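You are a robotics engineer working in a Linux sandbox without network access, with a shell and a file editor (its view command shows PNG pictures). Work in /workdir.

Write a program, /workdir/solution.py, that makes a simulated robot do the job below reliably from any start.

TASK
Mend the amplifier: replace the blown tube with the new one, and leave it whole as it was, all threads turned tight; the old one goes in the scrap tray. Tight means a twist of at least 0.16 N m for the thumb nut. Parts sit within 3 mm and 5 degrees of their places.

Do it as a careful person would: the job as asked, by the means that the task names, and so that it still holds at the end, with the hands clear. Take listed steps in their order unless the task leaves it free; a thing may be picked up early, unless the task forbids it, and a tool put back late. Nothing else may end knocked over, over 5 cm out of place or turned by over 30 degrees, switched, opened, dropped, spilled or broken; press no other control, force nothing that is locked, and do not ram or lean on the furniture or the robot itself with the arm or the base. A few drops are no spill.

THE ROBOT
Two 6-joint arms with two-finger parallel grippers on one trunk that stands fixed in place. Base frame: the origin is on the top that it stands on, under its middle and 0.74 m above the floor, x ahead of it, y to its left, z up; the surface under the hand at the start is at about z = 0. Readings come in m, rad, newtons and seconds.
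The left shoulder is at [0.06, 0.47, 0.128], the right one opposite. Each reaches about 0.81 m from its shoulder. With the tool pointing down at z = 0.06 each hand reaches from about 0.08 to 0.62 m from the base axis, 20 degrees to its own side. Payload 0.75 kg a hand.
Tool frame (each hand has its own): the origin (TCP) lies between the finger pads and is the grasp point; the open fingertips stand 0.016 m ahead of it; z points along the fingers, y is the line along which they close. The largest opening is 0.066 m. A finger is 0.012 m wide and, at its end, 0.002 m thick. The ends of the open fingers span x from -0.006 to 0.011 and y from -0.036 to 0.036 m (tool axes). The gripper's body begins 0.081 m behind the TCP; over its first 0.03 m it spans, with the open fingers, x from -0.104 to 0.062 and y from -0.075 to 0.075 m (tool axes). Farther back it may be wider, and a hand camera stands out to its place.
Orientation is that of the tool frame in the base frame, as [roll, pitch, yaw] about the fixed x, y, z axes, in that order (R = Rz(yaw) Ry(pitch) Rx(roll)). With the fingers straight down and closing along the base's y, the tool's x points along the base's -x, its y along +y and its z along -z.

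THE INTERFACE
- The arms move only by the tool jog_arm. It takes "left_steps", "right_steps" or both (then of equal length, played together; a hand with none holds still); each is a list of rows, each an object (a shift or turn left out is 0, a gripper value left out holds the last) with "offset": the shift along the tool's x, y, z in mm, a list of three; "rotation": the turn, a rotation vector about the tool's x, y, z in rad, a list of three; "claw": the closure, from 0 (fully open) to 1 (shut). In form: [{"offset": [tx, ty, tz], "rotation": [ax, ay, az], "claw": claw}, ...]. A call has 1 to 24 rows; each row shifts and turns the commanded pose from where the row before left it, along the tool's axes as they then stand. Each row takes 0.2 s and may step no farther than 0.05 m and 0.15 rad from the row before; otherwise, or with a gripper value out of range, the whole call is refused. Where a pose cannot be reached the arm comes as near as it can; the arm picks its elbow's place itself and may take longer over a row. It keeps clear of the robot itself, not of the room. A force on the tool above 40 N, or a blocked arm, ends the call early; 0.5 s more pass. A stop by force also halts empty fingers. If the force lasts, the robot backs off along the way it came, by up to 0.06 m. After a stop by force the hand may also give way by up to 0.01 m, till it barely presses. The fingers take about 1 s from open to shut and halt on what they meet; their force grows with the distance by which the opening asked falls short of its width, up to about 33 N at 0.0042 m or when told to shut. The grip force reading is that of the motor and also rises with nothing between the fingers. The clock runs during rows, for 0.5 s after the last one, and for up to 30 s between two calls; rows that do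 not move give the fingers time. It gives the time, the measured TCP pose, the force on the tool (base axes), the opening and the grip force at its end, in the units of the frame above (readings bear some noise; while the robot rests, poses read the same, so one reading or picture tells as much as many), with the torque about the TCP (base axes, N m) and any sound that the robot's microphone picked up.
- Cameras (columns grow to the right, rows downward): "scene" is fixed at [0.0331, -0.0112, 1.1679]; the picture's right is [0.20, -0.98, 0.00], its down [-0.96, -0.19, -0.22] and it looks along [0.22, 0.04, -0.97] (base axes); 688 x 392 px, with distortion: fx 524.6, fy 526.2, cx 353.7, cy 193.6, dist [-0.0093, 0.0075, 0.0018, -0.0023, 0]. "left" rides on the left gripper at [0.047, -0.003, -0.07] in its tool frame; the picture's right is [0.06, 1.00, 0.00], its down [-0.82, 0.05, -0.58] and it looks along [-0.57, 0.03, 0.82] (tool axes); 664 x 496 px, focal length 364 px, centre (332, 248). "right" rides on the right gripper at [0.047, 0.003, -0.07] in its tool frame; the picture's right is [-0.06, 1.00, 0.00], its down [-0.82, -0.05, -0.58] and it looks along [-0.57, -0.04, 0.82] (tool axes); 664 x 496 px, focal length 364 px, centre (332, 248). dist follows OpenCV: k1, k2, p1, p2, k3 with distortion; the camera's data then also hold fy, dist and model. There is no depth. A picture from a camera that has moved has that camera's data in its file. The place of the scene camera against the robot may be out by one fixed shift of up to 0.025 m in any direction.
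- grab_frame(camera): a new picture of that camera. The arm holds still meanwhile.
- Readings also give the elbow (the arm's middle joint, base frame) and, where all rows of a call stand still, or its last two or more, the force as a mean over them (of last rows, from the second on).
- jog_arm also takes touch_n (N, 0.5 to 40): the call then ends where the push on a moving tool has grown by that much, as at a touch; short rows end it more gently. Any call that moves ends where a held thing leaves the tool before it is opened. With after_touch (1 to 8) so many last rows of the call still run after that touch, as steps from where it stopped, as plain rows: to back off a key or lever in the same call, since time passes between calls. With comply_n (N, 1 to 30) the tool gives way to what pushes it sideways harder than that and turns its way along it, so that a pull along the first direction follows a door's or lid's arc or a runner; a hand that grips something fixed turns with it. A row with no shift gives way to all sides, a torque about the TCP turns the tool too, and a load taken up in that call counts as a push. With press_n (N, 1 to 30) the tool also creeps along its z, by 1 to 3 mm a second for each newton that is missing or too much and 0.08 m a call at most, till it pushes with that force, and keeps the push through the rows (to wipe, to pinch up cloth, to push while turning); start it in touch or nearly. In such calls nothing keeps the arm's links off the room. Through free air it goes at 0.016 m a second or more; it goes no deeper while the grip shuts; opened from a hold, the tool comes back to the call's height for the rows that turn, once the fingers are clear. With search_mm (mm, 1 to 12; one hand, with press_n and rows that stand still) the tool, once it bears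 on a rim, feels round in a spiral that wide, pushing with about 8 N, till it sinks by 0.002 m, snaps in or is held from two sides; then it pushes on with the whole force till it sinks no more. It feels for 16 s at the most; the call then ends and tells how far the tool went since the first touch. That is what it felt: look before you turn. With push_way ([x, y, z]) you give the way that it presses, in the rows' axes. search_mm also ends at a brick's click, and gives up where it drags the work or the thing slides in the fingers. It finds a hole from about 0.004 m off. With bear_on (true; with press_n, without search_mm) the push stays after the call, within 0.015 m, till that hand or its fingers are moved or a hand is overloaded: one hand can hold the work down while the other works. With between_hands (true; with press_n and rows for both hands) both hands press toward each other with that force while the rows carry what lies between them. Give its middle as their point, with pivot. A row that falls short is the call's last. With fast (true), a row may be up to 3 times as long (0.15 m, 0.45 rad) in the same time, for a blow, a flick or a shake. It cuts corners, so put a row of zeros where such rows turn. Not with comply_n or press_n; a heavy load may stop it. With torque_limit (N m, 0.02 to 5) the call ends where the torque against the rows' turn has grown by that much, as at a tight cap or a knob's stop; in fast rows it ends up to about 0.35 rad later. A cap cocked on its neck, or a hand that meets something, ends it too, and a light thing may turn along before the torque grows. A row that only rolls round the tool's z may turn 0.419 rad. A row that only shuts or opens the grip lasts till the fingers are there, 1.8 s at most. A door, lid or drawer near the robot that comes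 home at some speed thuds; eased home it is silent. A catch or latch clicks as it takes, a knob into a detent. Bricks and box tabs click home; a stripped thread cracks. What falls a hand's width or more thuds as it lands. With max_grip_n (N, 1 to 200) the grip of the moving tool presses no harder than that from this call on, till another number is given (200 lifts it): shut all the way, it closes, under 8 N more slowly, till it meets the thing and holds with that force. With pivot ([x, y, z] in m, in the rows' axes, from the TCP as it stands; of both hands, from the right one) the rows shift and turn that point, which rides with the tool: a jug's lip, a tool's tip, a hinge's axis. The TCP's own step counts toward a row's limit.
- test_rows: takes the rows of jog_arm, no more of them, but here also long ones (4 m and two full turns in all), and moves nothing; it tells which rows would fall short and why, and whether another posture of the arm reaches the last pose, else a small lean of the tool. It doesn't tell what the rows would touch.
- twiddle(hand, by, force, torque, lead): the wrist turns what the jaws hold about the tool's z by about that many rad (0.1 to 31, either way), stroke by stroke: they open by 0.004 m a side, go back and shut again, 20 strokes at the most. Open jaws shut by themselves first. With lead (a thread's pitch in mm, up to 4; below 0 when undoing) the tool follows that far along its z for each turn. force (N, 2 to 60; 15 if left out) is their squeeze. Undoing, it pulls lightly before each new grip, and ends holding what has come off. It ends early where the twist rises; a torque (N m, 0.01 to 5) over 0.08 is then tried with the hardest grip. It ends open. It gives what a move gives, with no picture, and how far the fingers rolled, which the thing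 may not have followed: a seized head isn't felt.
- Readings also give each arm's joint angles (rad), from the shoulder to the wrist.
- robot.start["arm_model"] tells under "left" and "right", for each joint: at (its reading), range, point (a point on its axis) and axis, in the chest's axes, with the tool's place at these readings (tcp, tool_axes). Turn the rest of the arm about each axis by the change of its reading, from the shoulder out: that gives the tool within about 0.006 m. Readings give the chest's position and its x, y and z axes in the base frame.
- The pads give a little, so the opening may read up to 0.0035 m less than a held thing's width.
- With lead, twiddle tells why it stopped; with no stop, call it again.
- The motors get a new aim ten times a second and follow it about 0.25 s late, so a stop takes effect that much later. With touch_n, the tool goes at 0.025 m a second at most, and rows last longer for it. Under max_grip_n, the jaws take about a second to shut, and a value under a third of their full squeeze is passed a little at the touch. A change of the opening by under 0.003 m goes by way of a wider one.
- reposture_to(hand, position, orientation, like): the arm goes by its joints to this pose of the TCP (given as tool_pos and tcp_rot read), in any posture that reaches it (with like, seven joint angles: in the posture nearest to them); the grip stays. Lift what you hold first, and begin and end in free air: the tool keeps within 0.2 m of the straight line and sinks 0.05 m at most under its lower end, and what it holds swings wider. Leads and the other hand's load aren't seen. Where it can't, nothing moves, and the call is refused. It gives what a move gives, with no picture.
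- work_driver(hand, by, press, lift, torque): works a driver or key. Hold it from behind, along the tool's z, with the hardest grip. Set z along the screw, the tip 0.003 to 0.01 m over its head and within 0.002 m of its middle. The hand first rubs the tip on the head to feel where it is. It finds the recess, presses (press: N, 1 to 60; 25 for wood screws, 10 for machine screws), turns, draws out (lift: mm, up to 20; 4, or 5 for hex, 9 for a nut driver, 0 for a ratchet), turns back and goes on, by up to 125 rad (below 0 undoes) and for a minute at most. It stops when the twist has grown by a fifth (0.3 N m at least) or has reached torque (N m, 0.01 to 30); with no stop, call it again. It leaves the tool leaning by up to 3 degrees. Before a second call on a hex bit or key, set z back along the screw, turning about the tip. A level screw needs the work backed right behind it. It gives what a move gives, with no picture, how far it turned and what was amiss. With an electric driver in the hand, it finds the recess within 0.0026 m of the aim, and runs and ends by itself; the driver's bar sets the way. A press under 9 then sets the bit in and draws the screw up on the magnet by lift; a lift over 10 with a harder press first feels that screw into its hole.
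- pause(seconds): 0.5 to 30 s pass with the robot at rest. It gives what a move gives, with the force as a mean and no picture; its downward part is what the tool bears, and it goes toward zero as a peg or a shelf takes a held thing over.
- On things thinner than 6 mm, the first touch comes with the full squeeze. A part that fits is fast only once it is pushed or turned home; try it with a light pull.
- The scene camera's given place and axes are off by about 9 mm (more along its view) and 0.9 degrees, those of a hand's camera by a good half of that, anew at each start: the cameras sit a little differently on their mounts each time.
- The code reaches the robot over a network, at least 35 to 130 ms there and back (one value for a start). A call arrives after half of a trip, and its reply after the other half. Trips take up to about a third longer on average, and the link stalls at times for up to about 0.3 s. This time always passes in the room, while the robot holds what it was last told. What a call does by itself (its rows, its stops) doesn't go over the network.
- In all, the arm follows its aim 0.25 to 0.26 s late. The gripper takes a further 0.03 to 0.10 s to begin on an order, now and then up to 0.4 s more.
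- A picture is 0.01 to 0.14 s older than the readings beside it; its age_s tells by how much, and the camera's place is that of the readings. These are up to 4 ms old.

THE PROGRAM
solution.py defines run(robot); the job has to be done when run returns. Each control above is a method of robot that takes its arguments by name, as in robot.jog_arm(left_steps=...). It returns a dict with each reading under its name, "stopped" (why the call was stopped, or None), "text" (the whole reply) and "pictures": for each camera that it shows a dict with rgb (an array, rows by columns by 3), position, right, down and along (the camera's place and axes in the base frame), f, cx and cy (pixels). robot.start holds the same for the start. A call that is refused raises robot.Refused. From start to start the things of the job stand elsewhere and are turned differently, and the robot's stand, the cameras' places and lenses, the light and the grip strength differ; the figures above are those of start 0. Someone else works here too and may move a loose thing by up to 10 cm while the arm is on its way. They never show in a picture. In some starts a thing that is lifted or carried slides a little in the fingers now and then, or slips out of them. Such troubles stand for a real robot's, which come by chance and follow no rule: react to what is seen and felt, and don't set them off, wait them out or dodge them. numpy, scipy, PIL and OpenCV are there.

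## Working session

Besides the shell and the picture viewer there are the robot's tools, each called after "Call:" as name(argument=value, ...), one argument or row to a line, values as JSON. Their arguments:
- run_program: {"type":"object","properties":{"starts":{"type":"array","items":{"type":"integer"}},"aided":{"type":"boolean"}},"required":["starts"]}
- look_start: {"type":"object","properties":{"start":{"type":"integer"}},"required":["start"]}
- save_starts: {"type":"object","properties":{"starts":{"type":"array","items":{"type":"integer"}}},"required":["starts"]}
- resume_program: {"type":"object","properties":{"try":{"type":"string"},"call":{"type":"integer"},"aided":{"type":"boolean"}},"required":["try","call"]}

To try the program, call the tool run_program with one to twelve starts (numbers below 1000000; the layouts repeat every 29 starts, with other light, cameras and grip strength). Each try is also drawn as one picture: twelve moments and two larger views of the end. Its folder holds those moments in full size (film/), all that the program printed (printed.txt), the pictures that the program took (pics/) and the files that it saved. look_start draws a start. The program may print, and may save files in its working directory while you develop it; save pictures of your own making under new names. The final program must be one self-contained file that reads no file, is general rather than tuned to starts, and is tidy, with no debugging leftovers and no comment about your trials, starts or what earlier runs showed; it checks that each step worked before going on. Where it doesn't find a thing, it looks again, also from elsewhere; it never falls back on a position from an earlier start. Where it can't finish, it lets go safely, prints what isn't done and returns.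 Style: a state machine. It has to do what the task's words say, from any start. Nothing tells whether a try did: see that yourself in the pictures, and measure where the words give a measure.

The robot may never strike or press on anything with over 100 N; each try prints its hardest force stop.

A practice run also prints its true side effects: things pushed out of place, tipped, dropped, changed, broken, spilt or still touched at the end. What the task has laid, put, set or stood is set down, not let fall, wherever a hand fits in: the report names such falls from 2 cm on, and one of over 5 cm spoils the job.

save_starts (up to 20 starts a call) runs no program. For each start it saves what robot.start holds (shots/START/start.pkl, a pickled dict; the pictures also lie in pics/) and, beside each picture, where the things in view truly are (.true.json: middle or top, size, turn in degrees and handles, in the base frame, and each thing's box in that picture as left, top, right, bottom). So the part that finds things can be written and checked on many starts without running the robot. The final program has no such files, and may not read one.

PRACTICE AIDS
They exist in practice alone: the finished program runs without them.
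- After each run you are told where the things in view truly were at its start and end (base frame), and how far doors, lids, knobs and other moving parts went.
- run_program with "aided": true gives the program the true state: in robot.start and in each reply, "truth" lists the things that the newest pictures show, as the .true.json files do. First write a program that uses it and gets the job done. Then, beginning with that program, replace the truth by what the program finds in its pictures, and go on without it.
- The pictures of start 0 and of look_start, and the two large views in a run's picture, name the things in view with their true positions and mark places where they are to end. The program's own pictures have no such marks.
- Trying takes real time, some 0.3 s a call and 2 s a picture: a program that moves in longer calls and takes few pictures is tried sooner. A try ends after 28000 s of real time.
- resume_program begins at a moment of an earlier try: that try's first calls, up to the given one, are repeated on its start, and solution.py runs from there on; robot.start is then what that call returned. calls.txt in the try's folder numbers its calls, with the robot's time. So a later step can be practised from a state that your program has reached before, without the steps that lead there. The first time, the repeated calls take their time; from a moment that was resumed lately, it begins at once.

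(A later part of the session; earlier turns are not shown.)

```bash
cd /workdir && cat src/40_arm.py src/70_moves.py; cat tools/build; cat exp/dev.py
```

```text
# ---------------------------------------------------------------- arms

LIGHT, FIRM, HARD = 10, 20, 200     # grip limits in N


class Calibration:
    """A Kalman filter over the amplifier's place, the arms' joint errors and the cameras' errors."""

    OFFSET, SLACK, MOUNT = slice(0, 6), slice(6, 12), slice(12, 18)
    SLACK_SPREAD = np.array([0.15, 0.1, 0.1, 0.25, 0.25, 0.25]) * DEG
    DRIFT = np.array([0.05, 0.15, 0.2, 0.3, 0.3, 0.1]) * DEG

    def __init__(self):
        arm = np.r_[np.full(6, 2 * DEG), self.SLACK_SPREAD, np.full(3, 0.35 * DEG), 4 * MM, 4 * MM, 8 * MM]
        scene = np.r_[np.full(3, 0.7 * DEG), 8 * MM, 8 * MM, 16 * MM]
        self.x = np.zeros(45)
        self.cov = np.diag(np.r_[np.zeros(3), arm, arm, scene] ** 2)
        self.index = dict(left=np.arange(3, 21), right=np.arange(21, 39), scene=np.arange(39, 45))

    @property
    def amplifier(self):
        return flat_pose(*self.x[:3])

    def set_amplifier(self, pose, spread):
        self.x[:3] = *pose[:2, 3], bearing(pose[:3, 0])
        self.cov[:3, :3] += np.diag([spread, spread, 3 * spread]) ** 2

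    def age(self, side, travel):
        """Let the joint errors wander over this much joint travel."""
        slack, offset = self.index[side][self.SLACK], self.index[side][self.OFFSET]
        kept = np.exp(-0.1 - abs(travel) / 0.03)
        self.x[slack] *= kept
        self.cov[slack] *= kept[:, None]
        self.cov[:, slack] *= kept
        self.cov[slack, slack] += self.SLACK_SPREAD ** 2 * (1 - kept ** 2)
        self.cov[offset, offset] += self.DRIFT ** 2 * min(norm(travel[:5]), 1.5)

    def update(self, view, solids, camera, least_score, **options):
        fit = Fit([view], solids, lambda _, x: camera(self.x + x), self.cov, **options)
        good = fit.score >= least_score and fit.count >= 20
        if good:
            self.x, self.cov = self.x + fit.x, fit.cov
        return good


class Lag:
    """Learns how far each joint trails its command: by a sag, and by friction along its way."""

    FRICTION = np.array([2.5, 7.5, 6.5, 3.0, 3.5, 2.5]) * 1e-3

    def __init__(self):
        self.x = np.c_[np.zeros(6), self.FRICTION]
        self.cov = np.array([np.diag([5e-3, 0.4 * friction]) ** 2 for friction in self.FRICTION])

    def lead(self, way):
        return self.x[:, 0] + self.x[:, 1] * way

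    def doubt(self, spread):
        self.cov[:, 0, 0] += spread ** 2

    def learn(self, way, travel, lag):
        self.doubt(1e-3 + 0.02 * min(norm(travel), 0.4))
        for k in np.flatnonzero(abs(way) == 1):
            slope = np.array([1, way[k]])
            noise = 1.2e-3 + 0.02 * min(norm(travel), 0.3)
            gain = self.cov[k] @ slope / (slope @ self.cov[k] @ slope + noise ** 2)
            self.x[k] += gain * np.clip(lag[k] - slope @ self.x[k], -0.025, 0.025)
            self.cov[k] -= np.outer(gain, slope @ self.cov[k])
        self.x = self.x.clip([-0.07, 0], [0.07, 0.03])


class Arm:
    """One arm: its kinematics, its moves and its camera."""

    UPPER, ELBOW_SET, FOREARM, HAND = 0.3, 0.05955, 0.3, 0.1997
    LOWEST = np.array([-3.05, -1.81, 0.5, -3.05, 0.1, -3.05])
    PASSABLE = np.array([-3.05, -1.81, 0.38, -3.05, 0.1, -3.05])
    HIGHEST = np.array([3.05, 1.22, 3.1, 3.05, 2.199, 3.05])
    WIDEST = 66 * MM

    def __init__(self, robot, side, calibration):
        self.robot, self.side, self.calibration = robot, side, calibration
        start = robot.start
        self.shoulder = np.add(start['chest position'], start['arm_model'][side]['point'][1]).round(3)
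        self.foot = FOOT.moved(frame(None, self.shoulder * [1, 1, 0]))
        mirror = 1 if side == 'left' else -1
        axes = [[0.06 * mirror, -0.8165, -0.5742], [0.9982, 0.049 * mirror, 0.0345 * mirror], [0, -0.5752, 0.818]]
        self.stated_mount = frame(Rotation.from_matrix(axes).as_matrix(), (0.0473, -0.003 * mirror, -0.069))
        self.signs = np.array([-mirror, 1, 1, -mirror, 1, -mirror])
        self.sounds = ''
        self.note(start)
        self.aim = self.joints.copy()
        self.lag = Lag()
        self.joints_at_picture = self.joints
        self.held = None

    # ---- kinematics

    def forward(self, q):
        base = turn(UP * q[0])
        upper, fore = base @ turn([0, q[1], 0]), base @ turn([0, q[1] + q[2], 0])
        tool = fore @ turn(UP * q[3]) @ turn([0, q[4], 0]) @ turn(UP * q[5])
        wrist = self.shoulder + upper @ [self.ELBOW_SET, 0, self.UPPER] + fore[:, 2] * self.FOREARM
        return frame(tool, wrist + tool[:, 2] * self.HAND)

    def links(self, q):
        """Where the shoulder, the elbow and the wrist are."""
        elbow = self.shoulder + turn(UP * q[0]) @ turn([0, q[1], 0]) @ [self.ELBOW_SET, 0, self.UPPER]
        return np.array([self.shoulder, elbow, apply(self.forward(q), (0, 0, -self.HAND))])

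    def solids(self, pose=None):
        """The whole arm as it stands, or with the hand at a pose."""
        pose = self.pose if pose is None else pose
        shoulder, elbow, wrist = self.links(self.inverse(pose)) / MM
        return (placed(GRIPPER + finger_solids(self.width, None, whole=True), pose)
                + [self.foot, rod(shoulder, elbow, 55), rod(elbow, wrist, 40)])

    def own_room(self, pose, points):
        """How far points of the hand stay from where the robot, going by its readings, guards itself."""
        q = self.inverse(pose) - self.offsets()
        points, (shoulder, elbow, _) = apply(self.forward(q), points), self.links(q)
        upper = norm(points[:, None] - np.linspace(shoulder, elbow, 9), axis=2).min() - 0.07
        return min(upper, self.foot.distance(points).min() - 0.015, *(s.distance(points).min() for s in TRUNK))

    def inverse(self, pose):
        """Joint angles, elbow up; out of reach the elbow comes out straight."""
        wrist = pose[:3, 3] - self.HAND * pose[:3, 2] - self.shoulder
        out, span, upper = norm(wrist[:2]), norm(wrist), math.hypot(self.UPPER, self.ELBOW_SET)
        bend = math.acos(np.clip((upper ** 2 + span ** 2 - self.FOREARM ** 2) / (2 * upper * span), -1, 1))
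        lift = math.atan2(out, wrist[2]) - bend
        fore = math.atan2(out - upper * math.sin(lift), wrist[2] - upper * math.cos(lift))
        lift -= math.atan2(self.ELBOW_SET, self.UPPER)
        m = (turn(UP * bearing(wrist)) @ turn([0, fore, 0])).T @ pose[:3, :3]
        return np.array([bearing(wrist), lift, fore - lift, math.atan2(m[1, 2], m[0, 2]),
                         math.acos(np.clip(m[2, 2], -1, 1)), math.atan2(m[2, 1], -m[2, 0])])

    def errors(self, x=None):
        return (self.calibration.x if x is None else x)[self.calibration.index[self.side]]

    def offsets(self, x=None):
        return self.errors(x)[Calibration.OFFSET] + self.errors(x)[Calibration.SLACK]

    def mount(self, x=None):
        return self.stated_mount @ step_pose(self.errors(x)[Calibration.MOUNT])

    @property
    def pose(self):
        return self.forward(self.joints + self.offsets())

    def leeway(self, pose, lowest=LOWEST):
        """How far, in rad, the nearest joint is from its limit; below zero out of reach."""
        q = self.inverse(pose) - self.offsets()
        return min((q - lowest).min(), (self.HIGHEST - q).min())

    def outward(self, pose):
        return (pose[:3, 3] - self.shoulder) * [1, 1, 0]

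    def drawn_in(self, pose, reach):
        """The pose, brought within this reach of the arm's base."""
        out = self.outward(pose)
        return shifted(pose, unit(out) * min(reach - norm(out), 0))

    def leaned(self, pose):
        """The pose, with the fingers leaned away from the shoulder as far as its reach needs."""
        axis = np.cross(unit(self.outward(pose)), UP)
        for lean in np.arange(0, 60) * DEG:
            result = swung(pose, axis * lean, pose[:3, 3])
            q = self.inverse(result) - self.offsets()
            if q[2] > self.LOWEST[2] and q[4] < self.HIGHEST[4] - 0.03:
                return result
        return pose

    # ---- moves

    def note(self, reply):
        self.reply = reply
        self.joints = np.delete(reply[f'{self.side}_joint angles'], 2) * self.signs
        self.width = reply[f'{self.side}_width']
        self.force = np.array(reply[f'{self.side}_force'])
        self.torque = np.array(reply[f'{self.side}_ft_torque'])
        self.sounds += str(reply.get('heard', ''))

    @property
    def twist(self):
        """The torque against tightening: the lesser of those about the vertical and the tool's axis."""
        return min(self.torque @ UP, -self.torque @ self.pose[:3, 2])

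    def lose_aim(self):
        """The robot has changed the commanded pose by itself: take it to be where the arm is."""
        self.aim = self.joints.copy()
        self.lag.x[:, 0] = 0
        self.lag.doubt(0.01)

    def play(self, rows, may_stop=False, **options):
        """Play rows.  A stop is a trouble unless it is awaited, and so is an emptied hand."""
        for first in range(0, len(rows), 24):
            self.note(self.robot.jog_arm(**{f'{self.side}_steps': rows[first:first + 24]}, **options))
            if self.reply['stopped'] or 'press_n' in options:
                self.lose_aim()
            if self.held and self.width < 0.4 * self.held.WIDTH:
                thing = self.held
                thing.hand_to(None)
                thing.sure = False
                raise Trouble(f'the {thing.name} left the fingers')
            if self.reply['stopped'] and not may_stop:
                raise Trouble(f'the {self.side} hand was stopped: {self.reply["stopped"]}')
            if any(float(gap) > 4 * MM for gap in re.findall(r'would meet[^;]*; short by ([\d.]+) m', self.reply['text'])):
                raise Trouble(f'the {self.side} arm would meet the robot')

    def between(self, first, last, pace, spin=0.14):
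        """Poses on the straight way between two sets of joint angles; the wrist rolls as it must."""
        ends = []
        for q in (first, last):
            pose = self.forward(q)
            lean, heading = split(pose, -UP)
            ends.append(np.r_[pose[:3, 3], lean, q[0] - q[5] + wrap(heading - q[0] + q[5])])
        change = ends[1] - ends[0]
        count = max(1, math.ceil(norm(change[:3]) / pace), math.ceil((norm(change[3:6]) + abs(change[6])) / spin))
        return [frame(turn(s[3:6]), s[:3]) @ hand_pose((0, 0, 0), s[6]) for s in np.linspace(*ends, count + 1)]

    def rows_to(self, aim, pace=0.035):
        way, self.aim = self.between(self.aim, aim, pace), aim
        steps = [pose_step(inv(a) @ b) for a, b in zip(way, way[1:])]
        return [dict(offset=(s[3:] / MM).tolist(), rotation=s[:3].tolist()) for s in steps]

    def roll_rows(self, angle, spin=0.418):
        count = max(1, math.ceil(abs(angle) / spin))
        self.aim = self.aim + [0, 0, 0, 0, 0, angle]
        return [dict(rotation=[0.0, 0.0, float(angle / count)])] * count

    def move(self, pose, pace=0.035, free=True, **options):
        """Go straight to a pose, leading each joint by its lag, which a free move also learns."""
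        goal = self.inverse(pose) - self.offsets()
        if norm(self.forward(goal + self.offsets()) - pose) > 1 * MM:
            raise Trouble(f'the {self.side} hand cannot reach {pose[:3, 3].round(3)}')
        travel = goal - self.joints
        way = np.sign(travel) * (abs(travel) > 1.0e-3)
        ahead = goal + self.lag.lead(way)
        self.play(self.rows_to(ahead, pace) + [{}] + self.rows_to(goal + self.lag.lead(0.3 * way)), **options)
        if free:
            self.lag.learn(way, travel, ahead - self.joints)

    def miss(self, pose, point=(0, 0, 0)):
        """From where a point of the tool is to where it would be at this pose."""
        return apply(pose, point) - apply(self.pose, point)

    def settle(self, pose, within=0.8 * MM, point=(0, 0, 0), tries=4):
        """Move slowly in free air till a point of the tool is in place; heights count half."""
        for _ in range(tries):
            self.move(pose, 0.012)
            if norm(self.miss(pose, point) * [1, 1, 0.5]) < within:
                break

    def relax(self):
        """Stop pushing on whatever the hand touches."""
        self.play(self.rows_to(self.joints + self.lag.lead(0)))

    def lower(self, pose, depth):
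        """Go down from a pose in small steps till something bears the hand."""
        for down in np.arange(2.5 * MM, depth, 2.5 * MM):
            before, goal = self.pose[2, 3], raised(pose, -down)
            self.move(goal, 4 * MM, free=False)
            if self.miss(goal)[2] < -2 * MM and before - self.pose[2, 3] < 1.5 * MM and self.force[2] > 3:
                break
        self.relax()

    def press(self, force, **options):
        self.play([{}] * 8, may_stop=True, press_n=force, push_way=(-self.pose[2, :3]).tolist(), **options)

    def rise(self, height, pace=0.015):
        self.move(self.leaned(raised(self.pose, height)), pace)

    def opening(self, width):
        return dict(claw=float(np.clip(1 - width / self.WIDEST, 0, 1)))

    def open(self, width=WIDEST):
        if self.held:
            self.held.hand_to(None)
        self.play([self.opening(width)])

    def grip(self):
        self.play([dict(claw=1.0), {}], max_grip_n=HARD)

    def stroke(self, back, angle, squeeze, **options):
        """Open a little, roll back, shut on the nut and roll it by an angle."""
        rows = [self.opening(Nut.OPENING)] + self.roll_rows(back) + [{}, dict(claw=1.0)] + self.roll_rows(angle)
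        self.play(rows, max_grip_n=squeeze, **options)

    # ---- camera

    def view_of(self, picture):
        view = View(picture)
        self.calibration.age(self.side, self.joints - self.joints_at_picture)
        self.joints_at_picture = self.joints
        view.pose = self.pose @ self.mount()
        return view

    def see_fingers(self, view):
        """Learn the camera's place on the hand from the fingers' outlines."""
        def keep(points):
            return points[:, 2] > np.where(points[:, 0] < 0, -22 * MM, -12 * MM)
        return self.calibration.update(view, finger_solids(self.width), self.mount, 0.65, keep=keep)


# ---------------------------------------------------------------- ways

class Pilot:
    """Takes the hands about the bench without touching anything."""

    SNUG, AMPLE = 8 * MM, 22 * MM

    def __init__(self, bench):
        self.bench = bench

    def allows(self, arm, pose, room):
        """Whether the hand can come down to this pose."""
        return (min(arm.leeway(pose), arm.leeway(raised(pose, 0.015))) > 0.01 and room(pose) > self.SNUG
                and room(arm.leaned(raised(pose, 0.06))) > self.SNUG)

    def ways(self, arm, goal, passable):
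        """Lists of poses by which to reach the goal: none, then ever higher ones, then any."""
        yield []
        ends, lowest = (arm.pose, goal), max(arm.pose[2, 3], goal[2, 3])
        for reach, height in itertools.product((1.0, 0.33), np.arange(lowest, max(lowest + 0.01, 0.4), 0.025)):
            lifted = [raised(pose, height - pose[2, 3]) for pose in ends]
            drawn_in = [arm.drawn_in(pose, reach) for pose in lifted]
            yield [lifted[0], *drawn_in, lifted[1]]
        shifts = sorted(np.random.default_rng(0).uniform((-0.16, -0.16, 0), 0.16, (120, 3)), key=norm)
        exits = [[shifted(end, shift) for shift in shifts if passable([end, arm.leaned(shifted(end, shift))])]
                 for end in ends]
        yield from itertools.product(*(poses[::1 + len(poses) // 14] for poses in exits))

    def travel(self, arm, goal):
        room = self.bench.clearance(arm, arm.held, load=arm.held)
        if room(goal) < 0:
            raise Trouble(f'the {arm.side} hand has no room where it should go')
        ends = [(pose[:3, 3], min(room(pose), self.AMPLE) - 3 * MM) for pose in (arm.pose, goal)]

        def clear(pose):
            need = min(self.AMPLE, *(margin + 0.12 * norm(pose[:2, 3] - at[:2]) for at, margin in ends))
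            return arm.leeway(pose, arm.PASSABLE) > -0.04 and room(pose) >= need

        def passable(poses):
            joints = [arm.inverse(pose) for pose in poses]
            return all(clear(pose) for a, b in zip(joints, joints[1:]) for pose in arm.between(a, b, 0.02)[1:])

        for way in self.ways(arm, goal, passable):
            poses = [arm.pose, *map(arm.leaned, way), goal]
            if passable(poses):
                for before, pose in zip(poses, poses[1:]):
                    if norm(pose - before) > 1e-3:
                        arm.move(pose, 0.025 if arm.held else 0.04)
                return
        raise Trouble(f'the {arm.side} hand has no free way')

    def stow(self, arm):
        """Bring a hand back in front of its own base."""
        rest = hand_pose((0.22, arm.shoulder[1], 0.28), 0)
        if norm(arm.miss(rest)) > 0.04:
            self.travel(arm, rest)

    def go(self, arm, pose):
        if not self.bench.other(arm).held:
            self.stow(self.bench.other(arm))
        self.travel(arm, arm.leaned(pose))

    def vantage(self, point, arms, target=None, distance=0.2, dislike=lambda heading: 0):
        """An arm, and a pose from which its camera has a point in plain sight."""
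        aim = frame(None, (distance * math.sin(18 * DEG) - 0.047, 0, 0.069 - distance * math.cos(18 * DEG)))
        options = []
        for arm, heading, tilt in itertools.product(arms, circle(18), (-15, 0, 15, 30, 45)):
            pose = hand_pose(point, heading, tilt * DEG) @ aim
            if arm.leeway(pose) > 0.03:
                effort = abs(arm.inverse(pose) - arm.joints) @ [0.5, 0.5, 0.3, 0.1, 0.1, 0.1]
                options.append((effort + abs(tilt - 15) / 30 + dislike(heading), arm, pose))
        busy = [solid for arm in self.bench.arms if arm not in arms for solid in arm.solids()]
        rooms = {arm: self.bench.clearance(arm, beside=busy) for arm in arms}
        solids = self.bench.solids(target) + busy
        for _, arm, pose in sorted(options, key=lambda option: option[0]):
            eye = (pose @ arm.mount())[:3, 3]
            if not any(s.blocks(eye, point[None], 0.9)[0] for s in solids) and rooms[arm](pose) > self.AMPLE:
                return arm, pose
        return None, None

    def look_at(self, point, **wishes):
        """A picture of a point by an empty hand, or None if neither can get it."""
        arm, pose = self.vantage(point, [arm for arm in self.bench.arms if not arm.held], **wishes)
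        if arm is None:
            return None
        self.go(arm, pose)
        if arm.width < 0.055:
            arm.open()
        return self.bench.look(arm)


#!/usr/bin/env python3
# build [final] | build [RUN CALL] [-x 'python code'] : dev build
import sys,glob,pickle,base64,py_compile
a=sys.argv[1:]; s=''.join(open(f).read() for f in sorted(glob.glob('/workdir/src/*.py')))
if a!=['final']:
    if '-x' in a: i=a.index('-x'); s+='\n'+a[i+1]+'\n'; a=a[:i]
    if a:
        S=[x for x in pickle.load(open(glob.glob(f'/workdir/runs/{a[0]}')[0]+'/dev.pkl','rb'))['snaps'] if x[0]==int(a[1])][0]; print(S[:2]); s+=f"SNAP='{base64.b64encode(S[2]).decode()}'\n"
    s+=open('/workdir/exp/dev.py').read()
open('/workdir/solution.py','w').write(s); py_compile.compile('/workdir/solution.py',doraise=True)

# ======== dev wrapper
import pickle, time, traceback, sys
LOG=[]; TXT=open('dev.txt','w'); NCALL=[0]
def f1(a,n=1): return '['+' '.join(f'{x:.{n}f}' for x in np.ravel(a))+']'
def say(*a): print(*a,file=TXT,flush=True)
def pstr(T):
    lean=turn_between(-UP,T[:3,2]); return f1(T[:3,3]/MM)+f1(lean[:2]/DEG)+' hd %.1f'%(bearing(-turn(-lean)@T[:3,0])/DEG)
def ostr(T):
    lean=turn_between(UP,T[:3,2]); return f1(T[:3,3]/MM)+f1(lean[:2]/DEG)+' yaw %.1f'%(bearing(turn(-lean)@T[:3,0])/DEG)
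class Rec:
    def __init__(s,r): s._r=r; s.start=r.start; s.Refused=r.Refused; s.truth=r.start.get('truth'); LOG.append(('start',{},r.start))
    def __getattr__(s,n):
        def f(**kw):
            o=getattr(s._r,n)(**kw); NCALL[0]+=1
            LOG.append((n,kw,o))
            if o.get('truth'): s.truth=o['truth']
            s.lastkw=(n,{k:(v if 'steps' not in k else len(v)) for k,v in kw.items()})
            return o
        return f
_note=Arm.note
def note(s,o):
    _note(s,o)
    if not hasattr(s,'aim'): return
    std=('time_s','left_','right_','chest','left joints','right joints','truth','stops so far')
    extra=[l for l in o['text'].split('\n') if not l.startswith(std)]
    n,kw=s.robot.lastkw
    say(f"#{NCALL[0]} t{o['time_s']:.0f} {s.side[0]} {n[:3]}",*[f'{k}={v}' if 'steps' not in k else v for k,v in kw.items()],'|',pstr(s.pose),'F'+f1(s.force,0),'Tz%.2f w%.1f'%(s.torque[2],s.width/MM),*extra)
Arm.note=note
_fit=Fit.__init__; NFIT=[0]
def fit_init(s,views,solids,camera,cov,*a,**kw):
    t=time.time(); _fit(s,views,solids,camera,cov,*a,**kw); NFIT[0]+=1; s.no=NFIT[0]
    who=[f.name for f in traceback.extract_stack()[-5:-1]]
    s.chi=norm(np.linalg.lstsq(s.root,s.x,rcond=1e-6)[0])
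    if who[-1]=='update': say(f'#{NCALL[0]}   f{s.no} {who[-3]}/{who[-2]} {s.score:.2f} n{s.count} chi{s.chi:.1f}'); draw(s)
def draw(s):
    ims=[]
    for v in s.views[-2:]:
        im=np.ascontiguousarray((255*(v.image[...,::-1].clip(0,255)/255)**0.7).astype(np.uint8)); c=s.camera(v,s.x)
        P,N,C=v.outline(c,s.solids,s.others,s.keep)
        cv2.drawContours(im,cv2.findContours(v.hidden.astype(np.uint8),cv2.RETR_LIST,cv2.CHAIN_APPROX_SIMPLE)[0],-1,(120,60,0),1)
        if len(P):
            px=v.pixels(apply(inv(c),P)); off,ok=v.find_edges(px,unit((N@c[:3,:3])[:,:2]),C,3)
            for u,g in zip(px,ok&(abs(off)<1.5)): cv2.circle(im,tuple(np.round(u).astype(int)),1,(255,255,0) if g else (255,0,255),-1)
        ims.append(cv2.copyMakeBorder(im,0,496-im.shape[0],0,0,cv2.BORDER_CONSTANT)[:,:664])
    cv2.imwrite(f'fit{s.no:03d}.jpg',np.hstack(ims),[cv2.IMWRITE_JPEG_QUALITY,85])
Fit.__init__=fit_init
_ft=fit_thing; FITS=[]
def fit_thing(*a,**k):
    f=_ft(*a,**k); FITS.append(f); return f
def versus(b,th):
    t=b.robot.truth; t=t['things'] if isinstance(t,dict) else t or []
    n={'cage':'tube cage'}.get(th.name,th.name.replace('left ','').replace('right ',''))
    for x in t:
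        if x['name']=='tube amplifier': AMP0[:]=np.r_[np.subtract(x['centre'][:2],(.034,0)),0]
    c=apply(inv(b.amplifier),th.centre)
    m=[(norm(x['centre']-AMP0-c),'TRUE-est'+f1((x['centre']-AMP0-c)/MM)+' yaw %.0f tilt %.0f'%(x['yaw']+90,x['tilt'])) for x in t if x['name']==n]
    return min(m)[1] if m else ''
AMP0=np.zeros(3)
def watch(name):
    old=getattr(Bench,name)
    def f(b,th,views,*a,**k):
        FITS.clear(); t=time.time(); before=None if th.local is None else th.local.copy(); CASES.append((NCALL[0],name,th.name,[v.no for v in views],k,dumps(b)))
        r=old(b,th,views,*a,**k)
        fit=(min(FITS,key=lambda f:norm(f.pose[:3,3]-th.pose[:3,3])) if r else max(FITS,key=lambda f:f.score)) if FITS else None
        if fit: draw(fit)
        d=pose_step(inv(before)@th.local) if r and before is not None else np.zeros(6)
        say(f'#{NCALL[0]}   {name} {th.name}:','ok' if r else 'FAIL',fit and f'f{fit.no} {fit.score:.2f}/{fit.merit:.2f} n{fit.count} of{len(FITS)}',ostr(inv(b.amplifier)@th.pose)+' d%.1fmm %.1fdeg'%(norm(d[3:])/MM,norm(d[:3])/DEG)+(' unmarked' if not getattr(th,'marked',1) else '')+' '+versus(b,th) if r else '',f'({time.time()-t:.1f}s)')
        return r
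    setattr(Bench,name,f)
CASES=[]; watch('locate'); watch('gauge')
import io,base64,zlib
class _P(pickle.Pickler):
    def persistent_id(s,o):
        if isinstance(o,Rec): return 'robot'
        if isinstance(o,type) and globals().get(o.__name__) is o and o.__module__==__name__: return o.__name__
        if isinstance(o,View): return 'none'
        if isinstance(o,np.ndarray) and o.shape==GRID.shape: return 'GRID'
        if isinstance(o,list):
            for n in ('NUT','CAGE','TUBE','TRAY'):
                if o is globals()[n]: return n
GRID=TableMap().grid
def dumps(obj):
    b=io.BytesIO(); _P(b).dump(obj); return zlib.compress(b.getvalue())
def unsnap(robot):
    u=pickle.Unpickler(io.BytesIO(zlib.decompress(base64.b64decode(SNAP)))); u.persistent_load=lambda n:robot if n=='robot' else globals().get(n)
    NCALL[0],NFIT[0],AMP0[:],obj=u.load(); return obj
VIEWS=[]; SNAPS=[]
def record(name):
    old=getattr(Bench,name)
    def f(b,*a,**k):
        CASES.append((NCALL[0]+1,name,a[0].side if a else 'scene',[len(VIEWS)],k,dumps(b)))
        v=old(b,*a,**k); v.no=len(VIEWS); side=a[0].side if a else 'scene'
        VIEWS.append(dict(call=NCALL[0],log=len(LOG)-1,side=side,pose=v.pose,amp=b.amplifier,exact=v.exact,hid=zlib.compress(v.hidden.tobytes()))); return v
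    setattr(Bench,name,f)
record('look'); record('overview')
def run(robot):
    robot=Rec(robot)
    try:
        job=unsnap(robot) if 'SNAP' in globals() else Job(robot)
        if 'PREP' in globals(): PREP(job)
        while job.state:
            name=job.state.__name__; n=len(job.troubles)
            if name!='choose':
                say(f'=== #{NCALL[0]} {name} {job.thing and job.thing.name}'); SNAPS.append((NCALL[0],name,dumps((NCALL[0],NFIT[0],AMP0,job))))
                if 'STOP' in globals() and STOP(job): break
            job.step()
            for t in job.troubles[n:]: say('!!! TROUBLE',t)
    except BaseException: say('!!! CRASH',traceback.format_exc()); print(traceback.format_exc()[-300:])
    finally:
        for n,kw,o in LOG:
            for p in (o.get('pictures') or {}).values():
                if p['rgb'].ndim==3: p['rgb']=cv2.imencode('.jpg',p['rgb'],[cv2.IMWRITE_JPEG_QUALITY,96,cv2.IMWRITE_JPEG_SAMPLING_FACTOR,cv2.IMWRITE_JPEG_SAMPLING_FACTOR_444])[1].ravel()
        pickle.dump(LOG,open('log.pkl','wb')); pickle.dump(dict(views=VIEWS,snaps=SNAPS,cases=CASES),open('dev.pkl','wb'))
```

```bash
cd /workdir && tools/build && cp -r src old/src_v6 && wc solution.py && df -h . | tail -1 && du -sh runs
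```

```text
  2193  11709 103174 solution.py
/dev/vda        252G  4.6G   77G   6% /
3.0G	runs
```

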